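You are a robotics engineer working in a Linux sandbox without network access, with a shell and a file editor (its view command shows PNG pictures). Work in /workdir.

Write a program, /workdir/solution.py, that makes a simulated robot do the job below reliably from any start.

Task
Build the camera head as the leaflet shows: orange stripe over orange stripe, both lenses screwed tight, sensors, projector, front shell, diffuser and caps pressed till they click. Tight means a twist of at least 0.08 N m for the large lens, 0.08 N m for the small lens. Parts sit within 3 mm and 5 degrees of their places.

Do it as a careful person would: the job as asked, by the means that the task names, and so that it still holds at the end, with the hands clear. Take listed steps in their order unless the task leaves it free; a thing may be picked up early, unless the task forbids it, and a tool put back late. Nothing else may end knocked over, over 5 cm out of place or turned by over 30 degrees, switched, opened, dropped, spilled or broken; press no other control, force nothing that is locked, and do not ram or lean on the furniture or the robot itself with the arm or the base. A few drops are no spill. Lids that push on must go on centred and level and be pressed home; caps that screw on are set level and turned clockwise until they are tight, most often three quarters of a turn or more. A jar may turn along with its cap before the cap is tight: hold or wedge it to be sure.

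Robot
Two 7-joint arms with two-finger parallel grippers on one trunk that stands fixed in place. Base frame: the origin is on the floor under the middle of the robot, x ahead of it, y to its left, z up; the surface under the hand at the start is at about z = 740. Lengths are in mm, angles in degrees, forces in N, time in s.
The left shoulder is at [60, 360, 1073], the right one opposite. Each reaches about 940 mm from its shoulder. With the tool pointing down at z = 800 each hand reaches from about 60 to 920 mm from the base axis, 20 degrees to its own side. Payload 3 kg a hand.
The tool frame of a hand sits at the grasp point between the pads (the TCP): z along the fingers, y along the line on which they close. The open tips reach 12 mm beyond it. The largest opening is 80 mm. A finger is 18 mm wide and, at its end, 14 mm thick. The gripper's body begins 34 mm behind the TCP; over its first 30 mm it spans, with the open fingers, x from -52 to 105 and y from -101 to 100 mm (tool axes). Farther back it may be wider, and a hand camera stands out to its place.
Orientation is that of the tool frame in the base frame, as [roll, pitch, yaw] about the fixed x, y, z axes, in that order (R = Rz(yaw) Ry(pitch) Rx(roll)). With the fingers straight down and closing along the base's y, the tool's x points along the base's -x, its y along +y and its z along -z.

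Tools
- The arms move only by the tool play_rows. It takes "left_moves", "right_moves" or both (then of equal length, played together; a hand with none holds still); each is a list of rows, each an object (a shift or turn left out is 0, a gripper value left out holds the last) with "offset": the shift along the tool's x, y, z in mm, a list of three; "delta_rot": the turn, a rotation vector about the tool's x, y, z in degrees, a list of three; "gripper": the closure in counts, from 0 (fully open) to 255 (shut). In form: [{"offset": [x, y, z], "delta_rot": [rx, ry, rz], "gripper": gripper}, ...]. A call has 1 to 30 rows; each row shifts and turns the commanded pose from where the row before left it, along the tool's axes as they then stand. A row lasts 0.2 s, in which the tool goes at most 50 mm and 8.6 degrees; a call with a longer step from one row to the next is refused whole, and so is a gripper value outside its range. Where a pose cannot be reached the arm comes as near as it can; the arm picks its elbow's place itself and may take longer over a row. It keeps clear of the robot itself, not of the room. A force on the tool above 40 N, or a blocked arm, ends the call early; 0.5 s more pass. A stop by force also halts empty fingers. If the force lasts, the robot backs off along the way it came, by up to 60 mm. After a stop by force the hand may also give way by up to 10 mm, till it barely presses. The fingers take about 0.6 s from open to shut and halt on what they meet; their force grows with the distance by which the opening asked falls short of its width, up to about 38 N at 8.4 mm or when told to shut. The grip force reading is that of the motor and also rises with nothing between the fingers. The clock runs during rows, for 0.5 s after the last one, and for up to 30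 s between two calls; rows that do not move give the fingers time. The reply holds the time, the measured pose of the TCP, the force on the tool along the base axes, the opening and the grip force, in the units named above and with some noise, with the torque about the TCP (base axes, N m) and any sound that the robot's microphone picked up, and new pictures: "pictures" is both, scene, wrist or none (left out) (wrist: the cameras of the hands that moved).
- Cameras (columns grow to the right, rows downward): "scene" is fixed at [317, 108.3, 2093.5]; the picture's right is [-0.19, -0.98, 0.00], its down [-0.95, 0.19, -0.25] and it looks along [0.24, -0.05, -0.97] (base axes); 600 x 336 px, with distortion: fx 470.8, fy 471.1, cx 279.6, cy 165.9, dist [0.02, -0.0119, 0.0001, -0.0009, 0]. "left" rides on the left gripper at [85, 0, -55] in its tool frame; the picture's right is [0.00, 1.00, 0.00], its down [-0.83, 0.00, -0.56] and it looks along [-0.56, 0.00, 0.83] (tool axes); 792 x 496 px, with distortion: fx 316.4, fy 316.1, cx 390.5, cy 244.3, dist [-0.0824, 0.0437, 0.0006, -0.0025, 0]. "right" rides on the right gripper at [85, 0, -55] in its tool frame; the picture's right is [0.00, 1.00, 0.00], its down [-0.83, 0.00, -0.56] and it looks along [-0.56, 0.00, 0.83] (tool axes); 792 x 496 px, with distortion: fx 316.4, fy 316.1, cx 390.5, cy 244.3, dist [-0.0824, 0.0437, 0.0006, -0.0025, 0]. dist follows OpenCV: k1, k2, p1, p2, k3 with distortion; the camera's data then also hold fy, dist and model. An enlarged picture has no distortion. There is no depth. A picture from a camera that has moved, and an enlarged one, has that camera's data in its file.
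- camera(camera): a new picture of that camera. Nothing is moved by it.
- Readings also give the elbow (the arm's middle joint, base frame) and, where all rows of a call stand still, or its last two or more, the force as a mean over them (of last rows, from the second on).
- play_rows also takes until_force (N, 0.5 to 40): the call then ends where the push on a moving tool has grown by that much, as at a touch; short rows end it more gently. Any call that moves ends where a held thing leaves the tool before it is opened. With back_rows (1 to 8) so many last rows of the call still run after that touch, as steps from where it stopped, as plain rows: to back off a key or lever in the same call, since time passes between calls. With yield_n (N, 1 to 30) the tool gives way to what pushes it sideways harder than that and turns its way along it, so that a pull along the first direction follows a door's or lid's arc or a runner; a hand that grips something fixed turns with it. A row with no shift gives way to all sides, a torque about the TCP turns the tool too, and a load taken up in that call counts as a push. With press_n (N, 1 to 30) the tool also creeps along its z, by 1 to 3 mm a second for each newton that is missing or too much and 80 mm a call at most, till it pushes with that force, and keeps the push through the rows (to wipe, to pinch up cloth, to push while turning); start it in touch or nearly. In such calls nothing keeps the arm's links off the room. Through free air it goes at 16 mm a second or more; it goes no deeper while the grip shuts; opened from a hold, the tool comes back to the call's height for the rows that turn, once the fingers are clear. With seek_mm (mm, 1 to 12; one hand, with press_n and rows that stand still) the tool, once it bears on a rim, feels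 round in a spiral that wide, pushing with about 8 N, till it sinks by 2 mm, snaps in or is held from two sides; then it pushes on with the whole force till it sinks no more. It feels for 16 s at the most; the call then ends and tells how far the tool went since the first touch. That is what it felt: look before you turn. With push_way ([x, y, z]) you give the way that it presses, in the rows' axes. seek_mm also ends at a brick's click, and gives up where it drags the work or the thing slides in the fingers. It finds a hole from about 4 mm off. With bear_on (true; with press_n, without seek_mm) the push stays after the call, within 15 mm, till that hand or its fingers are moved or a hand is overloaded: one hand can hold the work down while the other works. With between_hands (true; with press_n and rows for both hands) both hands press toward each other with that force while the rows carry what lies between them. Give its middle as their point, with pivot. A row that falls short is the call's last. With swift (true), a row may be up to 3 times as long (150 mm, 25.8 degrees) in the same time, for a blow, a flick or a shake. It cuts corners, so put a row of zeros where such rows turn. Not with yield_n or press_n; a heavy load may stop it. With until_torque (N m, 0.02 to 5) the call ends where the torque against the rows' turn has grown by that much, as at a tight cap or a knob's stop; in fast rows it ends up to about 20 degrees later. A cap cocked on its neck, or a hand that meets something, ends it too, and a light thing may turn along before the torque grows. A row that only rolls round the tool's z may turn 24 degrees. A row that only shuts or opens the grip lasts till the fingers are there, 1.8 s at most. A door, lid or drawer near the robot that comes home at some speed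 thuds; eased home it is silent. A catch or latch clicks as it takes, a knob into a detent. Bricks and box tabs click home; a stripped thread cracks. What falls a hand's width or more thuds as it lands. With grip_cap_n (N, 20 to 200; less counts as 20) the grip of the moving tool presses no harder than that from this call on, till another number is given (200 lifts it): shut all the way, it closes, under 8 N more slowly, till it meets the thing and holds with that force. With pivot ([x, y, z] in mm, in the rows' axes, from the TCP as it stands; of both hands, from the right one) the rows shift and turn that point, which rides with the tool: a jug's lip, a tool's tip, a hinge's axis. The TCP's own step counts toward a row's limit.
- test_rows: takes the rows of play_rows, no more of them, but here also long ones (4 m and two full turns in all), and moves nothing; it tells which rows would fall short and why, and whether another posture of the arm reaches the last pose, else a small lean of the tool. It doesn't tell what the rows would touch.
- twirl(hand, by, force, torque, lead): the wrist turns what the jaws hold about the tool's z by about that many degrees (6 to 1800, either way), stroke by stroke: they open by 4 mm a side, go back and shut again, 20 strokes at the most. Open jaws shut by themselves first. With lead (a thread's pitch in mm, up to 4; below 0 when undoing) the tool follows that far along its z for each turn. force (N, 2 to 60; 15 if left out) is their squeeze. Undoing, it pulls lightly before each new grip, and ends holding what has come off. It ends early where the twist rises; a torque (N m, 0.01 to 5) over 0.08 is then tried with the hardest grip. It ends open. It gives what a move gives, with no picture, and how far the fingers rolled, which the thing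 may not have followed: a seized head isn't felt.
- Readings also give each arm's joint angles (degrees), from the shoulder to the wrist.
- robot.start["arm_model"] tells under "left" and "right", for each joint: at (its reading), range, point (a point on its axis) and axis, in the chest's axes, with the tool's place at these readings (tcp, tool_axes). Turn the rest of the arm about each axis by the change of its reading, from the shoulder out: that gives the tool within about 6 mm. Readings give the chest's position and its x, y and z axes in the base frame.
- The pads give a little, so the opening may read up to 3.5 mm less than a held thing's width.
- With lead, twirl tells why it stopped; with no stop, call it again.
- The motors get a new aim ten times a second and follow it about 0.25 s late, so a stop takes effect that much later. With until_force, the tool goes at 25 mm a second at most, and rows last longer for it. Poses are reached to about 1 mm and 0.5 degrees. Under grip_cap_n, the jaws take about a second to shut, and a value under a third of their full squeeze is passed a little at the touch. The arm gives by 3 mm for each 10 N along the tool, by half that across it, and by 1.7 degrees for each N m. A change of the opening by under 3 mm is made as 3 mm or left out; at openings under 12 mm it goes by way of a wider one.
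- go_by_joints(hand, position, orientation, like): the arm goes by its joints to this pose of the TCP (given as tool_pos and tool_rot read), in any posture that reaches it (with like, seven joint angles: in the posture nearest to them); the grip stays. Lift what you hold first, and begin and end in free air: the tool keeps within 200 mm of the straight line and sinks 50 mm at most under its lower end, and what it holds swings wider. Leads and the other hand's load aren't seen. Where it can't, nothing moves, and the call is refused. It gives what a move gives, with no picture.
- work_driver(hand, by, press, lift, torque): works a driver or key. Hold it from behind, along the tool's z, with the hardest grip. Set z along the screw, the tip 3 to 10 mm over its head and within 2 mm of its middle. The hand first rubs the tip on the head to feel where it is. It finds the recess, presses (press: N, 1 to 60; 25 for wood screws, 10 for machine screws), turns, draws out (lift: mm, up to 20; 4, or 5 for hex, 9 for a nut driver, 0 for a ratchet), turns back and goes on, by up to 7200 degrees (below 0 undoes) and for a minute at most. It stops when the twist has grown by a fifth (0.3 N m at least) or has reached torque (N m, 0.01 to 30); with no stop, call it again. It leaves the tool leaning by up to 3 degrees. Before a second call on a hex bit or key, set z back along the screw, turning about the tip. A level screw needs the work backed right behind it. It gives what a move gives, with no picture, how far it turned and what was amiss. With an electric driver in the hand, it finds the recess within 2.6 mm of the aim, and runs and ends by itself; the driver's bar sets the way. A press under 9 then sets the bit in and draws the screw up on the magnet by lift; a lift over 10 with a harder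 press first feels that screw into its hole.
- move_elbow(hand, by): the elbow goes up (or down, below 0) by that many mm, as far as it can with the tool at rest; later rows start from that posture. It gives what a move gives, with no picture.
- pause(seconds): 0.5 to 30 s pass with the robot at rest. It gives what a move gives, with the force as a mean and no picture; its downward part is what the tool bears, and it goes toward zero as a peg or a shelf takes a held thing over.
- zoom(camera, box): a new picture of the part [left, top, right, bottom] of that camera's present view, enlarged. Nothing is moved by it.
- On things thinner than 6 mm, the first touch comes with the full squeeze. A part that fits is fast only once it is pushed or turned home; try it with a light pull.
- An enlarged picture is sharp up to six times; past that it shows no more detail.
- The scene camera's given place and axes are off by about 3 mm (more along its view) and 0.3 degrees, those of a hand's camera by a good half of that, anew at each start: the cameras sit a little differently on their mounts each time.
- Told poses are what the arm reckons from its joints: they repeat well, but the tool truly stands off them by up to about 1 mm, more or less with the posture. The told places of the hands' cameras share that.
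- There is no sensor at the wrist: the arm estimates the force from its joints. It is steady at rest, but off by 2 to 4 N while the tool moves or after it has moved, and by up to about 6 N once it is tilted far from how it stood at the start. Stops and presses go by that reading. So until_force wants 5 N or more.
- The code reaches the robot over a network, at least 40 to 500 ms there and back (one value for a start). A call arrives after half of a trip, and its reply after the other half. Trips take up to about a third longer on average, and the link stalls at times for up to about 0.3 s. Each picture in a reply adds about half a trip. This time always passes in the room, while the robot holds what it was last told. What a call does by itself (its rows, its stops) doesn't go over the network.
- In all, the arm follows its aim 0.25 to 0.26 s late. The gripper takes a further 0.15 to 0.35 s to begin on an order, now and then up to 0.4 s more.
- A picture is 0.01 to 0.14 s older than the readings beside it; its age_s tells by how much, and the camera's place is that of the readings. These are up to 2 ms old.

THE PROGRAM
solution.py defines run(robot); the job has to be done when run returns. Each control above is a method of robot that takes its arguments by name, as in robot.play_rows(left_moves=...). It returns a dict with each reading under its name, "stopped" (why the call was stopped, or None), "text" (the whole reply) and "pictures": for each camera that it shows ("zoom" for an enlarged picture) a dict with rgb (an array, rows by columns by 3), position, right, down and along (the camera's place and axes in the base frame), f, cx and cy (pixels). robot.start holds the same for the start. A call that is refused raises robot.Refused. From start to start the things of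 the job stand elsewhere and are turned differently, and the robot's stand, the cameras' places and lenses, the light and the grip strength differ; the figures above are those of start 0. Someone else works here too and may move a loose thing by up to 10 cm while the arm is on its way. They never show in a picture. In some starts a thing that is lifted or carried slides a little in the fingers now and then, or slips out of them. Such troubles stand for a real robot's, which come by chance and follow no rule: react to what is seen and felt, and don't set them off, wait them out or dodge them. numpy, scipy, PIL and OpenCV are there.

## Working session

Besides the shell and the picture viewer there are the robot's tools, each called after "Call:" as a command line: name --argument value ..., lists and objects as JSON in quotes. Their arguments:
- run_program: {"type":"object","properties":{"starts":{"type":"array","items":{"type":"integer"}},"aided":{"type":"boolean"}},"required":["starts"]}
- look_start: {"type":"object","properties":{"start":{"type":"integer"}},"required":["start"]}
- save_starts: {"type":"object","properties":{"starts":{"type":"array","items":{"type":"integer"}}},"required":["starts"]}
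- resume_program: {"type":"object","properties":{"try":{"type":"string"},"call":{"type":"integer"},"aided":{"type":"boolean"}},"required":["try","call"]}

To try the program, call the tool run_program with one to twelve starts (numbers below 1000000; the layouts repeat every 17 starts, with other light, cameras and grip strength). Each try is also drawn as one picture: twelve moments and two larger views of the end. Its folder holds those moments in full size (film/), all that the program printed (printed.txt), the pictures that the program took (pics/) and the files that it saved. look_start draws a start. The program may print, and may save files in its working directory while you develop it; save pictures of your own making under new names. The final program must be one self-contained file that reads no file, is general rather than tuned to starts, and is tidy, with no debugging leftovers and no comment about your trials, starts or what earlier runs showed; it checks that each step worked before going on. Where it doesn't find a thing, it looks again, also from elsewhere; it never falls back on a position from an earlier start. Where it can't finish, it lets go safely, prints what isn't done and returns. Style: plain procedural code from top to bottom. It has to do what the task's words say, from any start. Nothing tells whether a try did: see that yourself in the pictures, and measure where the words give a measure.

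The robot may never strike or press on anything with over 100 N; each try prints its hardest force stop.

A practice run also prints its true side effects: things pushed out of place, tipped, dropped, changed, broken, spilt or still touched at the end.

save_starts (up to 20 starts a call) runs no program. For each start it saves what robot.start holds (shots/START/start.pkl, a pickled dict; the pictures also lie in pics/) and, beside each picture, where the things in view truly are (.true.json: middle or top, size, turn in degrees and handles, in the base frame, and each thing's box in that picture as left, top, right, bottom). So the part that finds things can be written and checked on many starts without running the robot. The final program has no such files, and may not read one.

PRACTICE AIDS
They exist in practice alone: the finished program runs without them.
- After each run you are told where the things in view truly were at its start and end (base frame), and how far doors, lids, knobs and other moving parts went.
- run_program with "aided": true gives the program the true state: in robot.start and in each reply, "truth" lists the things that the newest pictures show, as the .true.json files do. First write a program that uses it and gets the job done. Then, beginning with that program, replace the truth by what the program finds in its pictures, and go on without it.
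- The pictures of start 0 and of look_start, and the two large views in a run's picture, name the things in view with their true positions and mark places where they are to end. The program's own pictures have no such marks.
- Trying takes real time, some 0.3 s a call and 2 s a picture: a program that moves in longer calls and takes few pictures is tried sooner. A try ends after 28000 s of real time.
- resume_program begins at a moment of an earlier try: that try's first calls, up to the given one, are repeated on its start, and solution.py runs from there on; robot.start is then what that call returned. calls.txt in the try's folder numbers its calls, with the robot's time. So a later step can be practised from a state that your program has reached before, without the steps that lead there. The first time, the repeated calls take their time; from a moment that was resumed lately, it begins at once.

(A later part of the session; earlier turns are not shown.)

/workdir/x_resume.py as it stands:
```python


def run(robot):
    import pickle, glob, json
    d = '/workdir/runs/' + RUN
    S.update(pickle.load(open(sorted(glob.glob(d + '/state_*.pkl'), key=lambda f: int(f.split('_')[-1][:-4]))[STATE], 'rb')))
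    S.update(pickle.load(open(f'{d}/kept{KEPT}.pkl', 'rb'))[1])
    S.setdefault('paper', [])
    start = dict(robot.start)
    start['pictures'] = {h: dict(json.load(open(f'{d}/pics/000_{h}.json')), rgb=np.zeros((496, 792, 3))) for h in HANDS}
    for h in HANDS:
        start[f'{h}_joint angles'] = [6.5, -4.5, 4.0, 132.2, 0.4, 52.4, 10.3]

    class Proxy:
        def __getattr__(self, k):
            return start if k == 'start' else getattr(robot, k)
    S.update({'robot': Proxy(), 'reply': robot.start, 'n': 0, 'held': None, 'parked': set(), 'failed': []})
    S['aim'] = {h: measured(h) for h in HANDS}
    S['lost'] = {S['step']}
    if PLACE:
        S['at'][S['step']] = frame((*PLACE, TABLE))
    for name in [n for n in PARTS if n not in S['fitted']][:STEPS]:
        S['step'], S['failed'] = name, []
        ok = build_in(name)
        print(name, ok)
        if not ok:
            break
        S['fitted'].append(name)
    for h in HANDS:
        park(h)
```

```bash
cd /workdir && ls && wc -l src/*.py && cat build.sh res.sh
```

```text
__pycache__
an.py
bs.py
build.sh
build_drop.sh
cams.py
core.py
d0.py
d1.py
d2.py
d3.py
d4.py
d5.py
d6.py
dev.py
drops.py
e1.py
e2.py
e3.py
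e4.py
e5.py
ed.py
eg.py
eg2.py
f1.py
f2.py
f3.py
head.py
k.py
k2.py
k3.py
k4.py
k5.py
k6.py
lastpics.py
layouts.pkl
lib0.py
m1.py
m2.py
m3.py
m4.py
mont.py
o1.txt
off.py
p1.py
p2.py
parts0.py
pics
pl.py
r.py
reg.py
reg2.py
regs.py
res.sh
rg3.py
runs
shots
solution.py
src
src_old
src_v1
src_v2
src_v3
start0
sw.py
t141.py
t166.py
t167.py
t_cal.py
tab.py
tab.txt
tc.py
tc2.py
tri.py
x_bump.py
x_common.py
x_fit.py
x_flip.py
x_hand.py
x_resume.py
x_settle.py
x_survey.py
x_tight.py
zt.py
   79 src/a_geometry.py
  299 src/b_models.py
  165 src/c_fit.py
  249 src/c_see.py
   88 src/c_sweep.py
  256 src/d_motion.py
  171 src/e_find.py
  202 src/e_plan.py
  469 src/f_task.py
   35 src/y_drop.py
   21 src/z_log.py
 2034 total
cd /workdir; cat src/a_*.py src/b_*.py src/c_fit.py src/c_see.py src/c_sweep.py src/d_*.py src/e_find.py src/e_plan.py src/f_*.py src/z_log.py > solution.py; python3 -m py_compile solution.py && python3 -m pyflakes solution.py 2>/dev/null | head
# res.sh RUN [x y] [steps]: build a solution.py that goes on from the end of that run
cd /workdir; sh build.sh; cat x_resume.py >> solution.py
K=$(ls runs/$1 | grep kept | sed 's/[^0-9]//g' | sort -n | tail -1)
echo "RUN, STATE, KEPT, PLACE, STEPS = '$1', -1, $K, ($2), ${3:-1}" >> solution.py; tail -1 runs/$1/calls.txt
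```

```bash
cd /workdir && cat src/f_task.py
```

```text
# ---------------------------------------------------------------- taking a part and setting it down


def holds(hand):
    """Whether the part is still between the fingers; one that is not counts as lost on the hand's last way."""
    if S['held']:
        name, held = S['held']
        if -3.6 < reading(hand, 'finger_gap') - width(name, inv(held)) < 2.5:
            S['held at'] = measured(hand)
            return True
        log('DROPPED', name, reading(hand, 'finger_gap'), measured(hand), S['held at'])
        back = (S['held at'] - measured(hand))[:2, 3]
        place = measured(hand)[:2, 3] + unit(back) * min(norm(back), 40)
        S['at'][name], S['held'] = frame((*place, TABLE)), None
        S['lost'].add(name)
        set_gap(hand, max(reading(hand, 'finger_gap') + 8, 20))
        go(hand, raised(measured(hand), 60))
    return False


def take(hand, name, G):
    """Measures the part from above and from between the fingers, then grips it; tells whether it holds it."""
    if elbow_astray(hand):
        park(hand)
    before = S['at'][name]
    T, points = before @ G, obstacles(name)
    gap = max(np.minimum(spread(name, G) + np.array([9, 12, 16]), 80), key=lambda gap: min(room(T, gap, points), 10) + gap / 100)
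    set_gap(hand, gap)
    level = tool_pose(T[:3, 3] + 75 * Z, yaw_of(T))
    if not travel(hand, [*open_views(hand, level, [(55, 0), (25, 0), (0, 0)]), raised(T, 75)][0]):
        S['failed'].append((hand, T))
        return False
    above = inspect(hand, name, any_way=name != BASE and is_level(name, before))
    T = S['at'][name] @ G
    if not above or norm(untwist(inv(before) @ S['at'][name])[3:]) > 20 or room(T, gap, points) < 1.5 or not in_reach(hand, T):
        return False
    there = travel(hand, raised(T, 58)) and (lower(hand, T, 5) < 1.5 or lower(hand, T, 2) < 1.5)
    if there and abs(tilt_of(T)) < 31:  # beyond that the camera looks too flat along the table
        pic = snap(hand, around(solids_of(name), S['at'][name], 8))
        views = [(view, covers(view, name)) for view in (pic, above)]
        turn = free_turn(name, before, 2)
        there = fit_level(views[:1], model_of(name), S['at'][name], 3, turn)[1] > 0.45
        both = fit_level(views, model_of(name), S['at'][name], 1, turn, 0.7)[0]
        log('at grip', there, (both - S['at'][name])[:3, 3].round(2), keep=pic)
        T = both @ G
    if not there:
        log('NOT THERE', name, measured(hand), T)
        S['lost'].add(name)
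        S['failed'].append((hand, T))
        go(hand, raised(S['aim'][hand], 70))
        return False
    go(hand, T)
    set_gap(hand, 0)
    # The pads centre the part and square it up; along them it stays where it was.
    d = untwist(inv(T) @ measured(hand))
    held = squared(name, inv(G), Y)
    S['held'] = name, twist(np.array([-d[0], -middle_of(name, held)[1], -d[2], 0, -d[4], 0])) @ held
    S['taken at'] = S['at'].pop(name) if name != BASE else S['at'][name]
    S['held at'], S['grip'], S['seen'] = T, T, S['held'][1]
    log('gripped', reading(hand, 'finger_gap'), reading(hand, 'grip_force'))
    if not holds(hand):
        S['failed'].append((hand, T))
        return False
    follow_slide(hand, first=True)
    go(hand, raised(T, 25), step=10)
    return holds(hand)


def follow_slide(hand, first=False):
    """Looks whether the part has slid in the fingers and takes that up; tells whether its pose there is known.

    Small differences at the first look are the camera's own, and later looks are compared with that one."""
    now = seen_in_hand(hand)
    if now is None:
        return False
    name, held = S['held']
    slide = now @ inv(S['seen'])
    d = untwist(slide)
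    if norm(d[:3]) > (1.2 if first else 0.8) or abs(d[4]) > 1.4:
        log('SLID', name, d.round(1), first)
        S['held'], S['seen'] = (name, slide @ held), now
    elif first:
        S['seen'] = now
    return True


def release(hand, play=7):
    """Takes the push off the part, opens the fingers and lifts them clear."""
    name, held = S['held']
    move(hand, measured(hand), step=3)
    set_gap(hand, width(name, inv(held)) + play)
    S['held'] = None
    go(hand, raised(S['aim'][hand], 25), raised(S['aim'][hand], 65), step=20)


def set_down(hand, turn_up=False):
    """Sets the held part down on a free place, else where it came from; with turn_up after a quarter turn."""
    name, held = S['held']
    rest = resting(name, S['grip'] @ frame(pitch=90 * turn_up) @ held)
    for last in (False, False, True):
        T = None if last or BASE in S['lost'] else free_place(hand, name, inv(S['held'][1]), rest)
        log('set down', name, T)
        T = S['taken at'] if T is None else T
        there = travel(hand, raised(T @ inv(S['held'][1]), 30))
        if holds(hand) and there:
            follow_slide(hand)
            goal = raised(T @ inv(S['held'][1]), -0.7)
            there = go(hand, raised(goal, 12), step=10) and (lower(hand, goal, 2) < 4 or lower(hand, goal, 1) < 9)
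        if not holds(hand):
            return
        if there or last:
            release(hand, 12)
            S['at'][name] = T if T is S['taken at'] else at_height(T, TABLE + rest[2, 3])
            S['set down'].add(name)
            return
        S['failed'].append((hand, T @ inv(held)))
        go(hand, raised(measured(hand), 40))


def move_aside(name):
    """Lifts a part and sets it down in a better place; tells whether a hand could get at it."""
    for _ in range(4):
        if name in S['lost'] and not find_again(name):
            return False
        cost, hand, G = fetching_plan(name, S['at'][name], obstacles(name))
        log('aside', name, round(cost, 1))
        if cost == np.inf:
            return False
        if take(hand, name, G):
            set_down(hand)
            return True
    return False


def drag(name):
    """Draws a part that no grip can get at into the open, with the shut fingers bearing on its top; tells whether
    a hand could get there."""
    T, points = S['at'][name], obstacles(name)
    top = np.r_[middle_of(name, T)[:2], apply(T, outline(solids_of(name)))[:, 2].max()]
    ways = [55 * frame(yaw=yaw)[:3, 0] for yaw in range(0, 360, 20)]
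    way = max(ways, key=lambda w: sum(distance(points, solids_of(name), frame(s * w) @ T) for s in (0.2, 0.5, 1)) - w[0] / 20)
    poses = [(hand, tool_pose(top + tip_depth(tilt) * Z, yaw, tilt))
             for hand in HANDS for yaw in range(0, 360, 20) for tilt in TILTS + (45, 52)]
    cost, hand, P = min(((strain(h, P, 0, points, 2) + strain(h, frame(way) @ P, 0, points, 2), h, P) for h, P in poses), key=cost_of)
    log('drag', name, round(cost, 1), hand, P, way.round())
    if cost == np.inf:
        return False
    set_gap(hand, 0)
    if travel(hand, raised(P, 20)):
        lower(hand, raised(P, -6), 1.5, 6)
        move(hand, frame(way) @ S['aim'][hand], step=6)
        log('dragged', measured(hand), reading(hand, 'force'))
        go(hand, raised(S['aim'][hand], 70), step=20)
    S['lost'].add(name)
    return True


def make_room(name):
    """Moves a loose neighbour that keeps the hand from the part, or else the part itself; tells whether it could."""
    T = S['at'][name]
    beside = sorted((n for n in S['at'] if n not in (name, BASE)), key=lambda n: norm((S['at'][n] - T)[:2, 3]))
    for count in range(1, 4):
        if fetching_plan(name, T, obstacles(name, *beside[:count]))[0] < np.inf:
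            return any(move_aside(n) for n in beside[:count][::-1]) or drag(name)
    return drag(name)


# ---------------------------------------------------------------- putting a part in

# Where a part that meets the rim of its seat is tried next, along and across the pads.
SHIFTS = np.array(sorted(itertools.product((0, 0.8, -0.8, 1.6, -1.6), (0, 0.7, -0.7, 1.4, -1.4)), key=norm)[:17])
HARDEST_PUSH = 35


def hover(name, turn):
    """The tool's pose with the held part over its seat, clear of all that is built."""
    return at_height(seat_of(name, turn), TABLE + solids_of(BASE)[:, 5].max() + 18) @ inv(S['held'][1])


def measure_seat(hand, name, turn):
    """Measures the part that takes this one up from two places, and ends over it; gives the seat's pose, or None."""
    if PARTS[name]['size'][0] > 100:  # a long part hides all that is under it
        looks = open_views(hand, raised(hover(name, turn), 25), [(0, 75), (0, -75), (0, 110), (0, -110)])[:2]
    else:
        looks = open_views(hand, raised(hover(name, turn), 15), [(55, 0), (30, 0), (0, 50), (0, -50), (-40, 0)])[:1] + [None]
    pics = []
    for look in looks:
        if not travel(hand, hover(name, turn) if look is None else look):
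            return None
        pic = inspect(hand, BASE) if not pics or look is not None else snap(hand, around(solids_of(name), seat_of(name), 28))
        if pic is None:
            return None
        pics.append(pic)
    if not pics:
        return None
    base = PARTS[name]['base']
    T, matched = fit_level([(pic, covers(pic, base)) for pic in pics], model_of(base), seat_of(base), 1.2,
                           free_turn(base, frame(), 0.6), 0.7)
    log('seat', round(matched, 2), untwist(inv(seat_of(base)) @ T)[[0, 1, 2, 5]].round(2), keep=pics[-1])
    if matched < 0.5 or looks[-1] is not None and not travel(hand, hover(name, turn)):
        return None
    return T @ inv(PARTS[base]['seat']) @ PARTS[name]['seat'] @ frame(yaw=turn)


def enter(hand, name, seat, shifts):
    """Lowers the held part into its seat, with these shifts in turn while it meets the rim; tells whether it is in."""
    p, rubber = PARTS[name], 'bumper' in name
    if rubber:  # its slot is a close fit, and narrows in a hard grip
        shifts = shifts * (0.75, 0.55)
        set_gap(hand, 0, 20)
    for count, shift in enumerate(shifts):
        if count % 3 == 0 and not follow_slide(hand) and count == 0:
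            return False
        goal = frame(frame(yaw=yaw_of(S['aim'][hand]))[:3, :2] @ shift) @ seat @ inv(S['held'][1])
        if 'lens' in name and (abs(S['held'][1][0, 3]) > 1.3 or abs(tilt_of(goal)) > 2):
            return False  # it would wobble round the tool's axis
        if rubber and count == 0:  # passes the shell's top edge on the outside
            outside = frame(2.2 * seat[:3, 0]) @ goal
            go(hand, raised(outside, 52), step=10)
            lower(hand, raised(outside, 44), 2)
        go(hand, raised(goal, p['rim'] + 3), step=12)
        error = (measured(hand) - goal)[:2, 3]  # log
        bottom = let_go_height(name) or -4.5
        height = lower(hand, raised(goal, bottom), *((2.0, 14) if rubber else (1.2, 8))) + bottom
        log('touch', tuple(shift.round(2).tolist()), round(height, 2), error.round(2), (measured(hand) - goal)[:2, 3].round(2), np.array(reading(hand, 'force')), S['clicked'])
        if not holds(hand) or height < -3.7:
            return False
        if height < p['entered']:
            return True
        move(hand, at_height(S['aim'][hand], goal[2, 3] + p['rim'] + 3), step=8)
    return False


def press(hand, most):
    """Pushes straight down, step by step, till a click is heard or the push is at its most.

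    The arm gives askew under load, so the aim yields to the sideways force that grows with the push."""
    at_touch = np.array(reading(hand, 'force'))
    for _ in range(24):
        force = np.array(reading(hand, 'force'))
        spare = most - force[2]
        if S['clicked'] or spare < 2:
            break
        step = np.r_[0.12 * (force - at_touch)[:2], -min(2.2, GIVE * spare)]
        if not move(hand, frame(step) @ S['aim'][hand], step=1.3):
            break
    log('pressed', np.array(reading(hand, 'force')), round((measured(hand) - S['aim'][hand])[2, 3], 1), S['clicked'])


def push_home(hand, name):
    """Presses on the part's top with the fingers shut."""
    top = seat_of(name) @ frame((PARTS[name]['grip'][0], 0, PARTS[name]['size'][2] + 12))
    T = tool_pose(top[:3, 3], yaw_of(S['aim'][hand]))
    set_gap(hand, 0)
    if travel(hand, raised(T, PARTS[name]['rim'] + 12)):
        lower(hand, raised(T, -3), 1.5)
        press(hand, HARDEST_PUSH if PARTS[name]['clicks'] else 12)
        move(hand, measured(hand), step=3)
        go(hand, raised(T, 65), step=20)


def twirl(hand, by, torque):
    """Turns what is between the fingers, clockwise above zero; tells whether the twist rose to this torque."""
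    S['reply'] = S['robot'].twirl(hand=hand, by=by, force=25, torque=torque, lead=float(np.sign(by)))
    S['aim'][hand] = measured(hand)
    log('twirl', measured(hand), S['reply'].get('fingers rolled'), S['reply']['stopped'])
    return 'torque asked' in (S['reply']['stopped'] or '')


def screw(hand):
    """Runs the lens down its thread and tightens it well beyond the twist asked for; tells whether it is tight.

    A lens that gets tight in under three turns is cocked."""
    rolled = 0
    for _ in range(5):
        stopped = twirl(hand, 800, 0.12)
        rolled += S['reply']['fingers rolled']
        if stopped and twirl(hand, 40, 0.24):
            return rolled > 1080
    return False


def unscrew(hand):
    """Turns the lens back out and keeps hold of it."""
    twirl(hand, -1800, 0.6)
    set_gap(hand, 0)


def picture_of_seat(hand, name):
    """A picture of the assembly with this part in it, and all that may hide the rest of the assembly there."""
    pic = snap(hand, np.vstack([around(solids_of(BASE), S['at'][BASE], 12), around(solids_of(name), seat_of(name), 8)]))
    return pic, covers(pic, BASE) + [(solids_of(name), seat_of(name))]


def follow_turn(hand, name):
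    """Measures the assembly anew, as it may have turned along with this lens."""
    views = [picture_of_seat(hand, name)]
    guesses = [seat_of(name, turn) @ inv(PARTS[name]['seat']) for turn in range(0, -41, -8)]
    T, matched = max((fit_level(views, model_of(BASE), T, 6, 5) for T in guesses), key=lambda f: f[1])
    log('turned', round(matched, 2), T, keep=views[0][0])
    if matched > 0.55:
        S['at'][BASE] = T
    else:
        S['lost'].add(BASE)


def height_over_seat(hand, name):
    """How far the part stands above its seat as the camera sees it, from several places if need be; or None.

    The assembly is measured in the same picture, so that the camera's own errors cancel."""
    looks = open_views(hand, raised(S['aim'][hand], 10), [(40, 0), (0, 50), (0, -50), (-40, 0)])
    for look in [None, *looks[:2]]:
        if look is not None:
            travel(hand, look)
        pic, hiding = picture_of_seat(hand, name)
        reach = 1.5 if look is None else 4
        seat = fit_level([(pic, hiding)], model_of(BASE), S['at'][BASE], reach, reach)[0] @ PARTS[name]['seat']
        fits = [fit([(pic, model_of(name), covers(pic, name))], raised(seat, z), (0, 0, 3.5, 0, 0, 0), (0.3, 0.3, 9, 0.1, 0.1, 0.1))
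                for z in np.arange(0, PARTS[name]['rim'] + 3, 5)]
        T, matched = max(fits, key=lambda f: f[1])
        log('seated', name, round(matched, 2), untwist(inv(seat) @ T)[2].round(2), keep=pic)
        if matched > 0.62:
            return (T - seat)[2, 3]
    return None


def see_home(hand, name):
    """Checks that the part in its seat is home, and pushes it if it stands high; one that isn't counts as loose again."""
    clicks = PARTS[name]['clicks']
    for pushed in (False, True):
        if clicks and S['clicked']:
            return True
        height = height_over_seat(hand, name)
        if height is not None and abs(height) < (1.2 * pushed if clicks else 2.2):
            return True
        if pushed or not clicks and (height or 0) <= 0:
            break
        log('PUSH HOME')
        push_home(hand, name)
    log('NOT HOME', name, height)
    S['at'][name] = raised(seat_of(name), height or 0)
    if height is None:
        S['lost'].add(name)
    return False


def make_fast(hand, name, seat):
    """Presses or screws the part home and lets go; tells whether it is home."""
    clicks = PARTS[name]['clicks']
    if 'lens' in name:
        if not screw(hand):
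            unscrew(hand)
            return False
        release(hand)
        follow_turn(hand, name)
        return True
    if clicks or (measured(hand) @ S['held'][1] - seat)[2, 3] > 3:
        press(hand, HARDEST_PUSH if clicks else 20)
    log('home', name, round((measured(hand) @ S['held'][1] - seat)[2, 3], 2), S['clicked'])
    release(hand)
    return see_home(hand, name)


def put_in(hand, name, G):
    """Brings the held part to its seat and makes it fast; tells whether it is."""
    turn = best_seat(hand, name, G, obstacles())[1]
    seat = measure_seat(hand, name, turn)
    if not holds(hand):
        return False
    S['clicked'] = False
    # A sensor's slot is hidden, and fits its connector one way in two: what meets the rim at first is turned.
    keyed = PARTS[name]['turn'] == 90
    if seat is not None and enter(hand, name, seat, SHIFTS[:3] if keyed and name not in S['turned'] else SHIFTS):
        return make_fast(hand, name, seat)
    if S['held'] and seat is not None:
        go(hand, hover(name, turn), step=12)
    if S['held'] and seat is not None and keyed:
        S['held'], S['seen'] = (name, S['held'][1] @ frame(yaw=90)), S['seen'] @ frame(yaw=90)
        S['taken at'] = S['taken at'] @ frame(yaw=90)
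        S['turned'].add(name)
    else:
        S['failed'].append((hand, seat_of(name, turn) @ G))
    return False


def fell_into_seat(name):
    """Whether the part that was just found again lies in its seat, and is home there after a push at most."""
    off = inv(seat_of(name)) @ S['at'][name]
    turn = max(lean_of(off), abs(wrap(yaw_of(off), PARTS[name]['turn'] or 1)))
    if 'lens' in name or norm(off[:2, 3]) > 2.5 or off[2, 3] > PARTS[name]['entered'] + 1 or turn > 5:
        return False
    poses = [(hand, seat_of(name) @ tool_pose((0, 0, 90), yaw)) for hand in HANDS for yaw in (0, 180)]
    hand, T = min(poses, key=lambda pose: strain(*pose, 0, obstacles(), 5) + 6 * (pose[0] in S['parked']))
    S['clicked'] = False
    return travel(hand, T) and see_home(hand, name)


def build_in(name):
    """Takes one step after another till the part is in its seat; tells whether it is."""
    for _ in range(20):
        if BASE in S['lost'] and not find_again(BASE):
            return False
        if name in S['lost']:
            if not find_again(name):
                return False
            S['turned'].discard(name)
            if fell_into_seat(name):
                del S['at'][name]
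                return True
            continue
        if not seat_in_reach(name):
            if not move_aside(BASE):
                return False
            continue
        step = choose(name)
        if step is None:
            if not make_room(name):
                return False
            continue
        direct, hand, G = step
        if take(hand, name, G):
            if direct and upright(S['taken at']) and put_in(hand, name, G):
                return True
            if holds(hand):
                set_down(hand, turn_up=direct and not upright(S['taken at']))
    return False


def set_up(robot):
    """Parks the hands and finds how their cameras sit; tells whether that worked."""
    S.update({'robot': robot, 'reply': robot.start, 'at': {}, 'fitted': [BASE], 'held': None, 'clicked': False, 'failed': [],
              'lost': set(), 'parked': set(), 'set down': set(), 'turned': set(), 'leaflet': np.zeros((0, 3)), 'paper': []})
    S['aim'] = {hand: measured(hand) for hand in HANDS}
    S['mount'] = {hand: MOUNT for hand in HANDS}
    S['balance'] = {hand: white_balance(hand) for hand in HANDS}
    S['shoulder'] = {hand: np.add(robot.start['chest position'], robot.start['arm_model'][hand]['point'][0]) for hand in HANDS}
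    for hand in HANDS:
        park(hand)
    return all(any(calibrate(hand) for _ in range(3)) for hand in HANDS)


def build():
    """Fits the parts in the leaflet's order, and stops at the first that cannot be fitted."""
    for name in list(PARTS)[1:]:
        S['step'], S['failed'] = name, []
        log('=====', name, *[np.round(reading(h, 'joint angles')) for h in HANDS])
        for later in [n for n in S['at'] if n not in (BASE, name)]:
            if will_be_hemmed_in(later):
                move_aside(later)
        if not build_in(name):
            return
        S['fitted'].append(name)


def run(robot):
    try:
        if set_up(robot) and find(list(PARTS), least=6):
            build()
    except robot.Refused as refusal:
        print('A move was refused:', refusal)
        S['aim'] = {hand: measured(hand) for hand in HANDS}
    for hand in HANDS:
        if hand not in S['parked'] and holds(hand):
            set_down(hand)
        park(hand)
    left = [name for name in PARTS if name not in S['fitted']]
    print('Not fitted: ' + ', '.join(left) if left else 'The camera head is built.')
```

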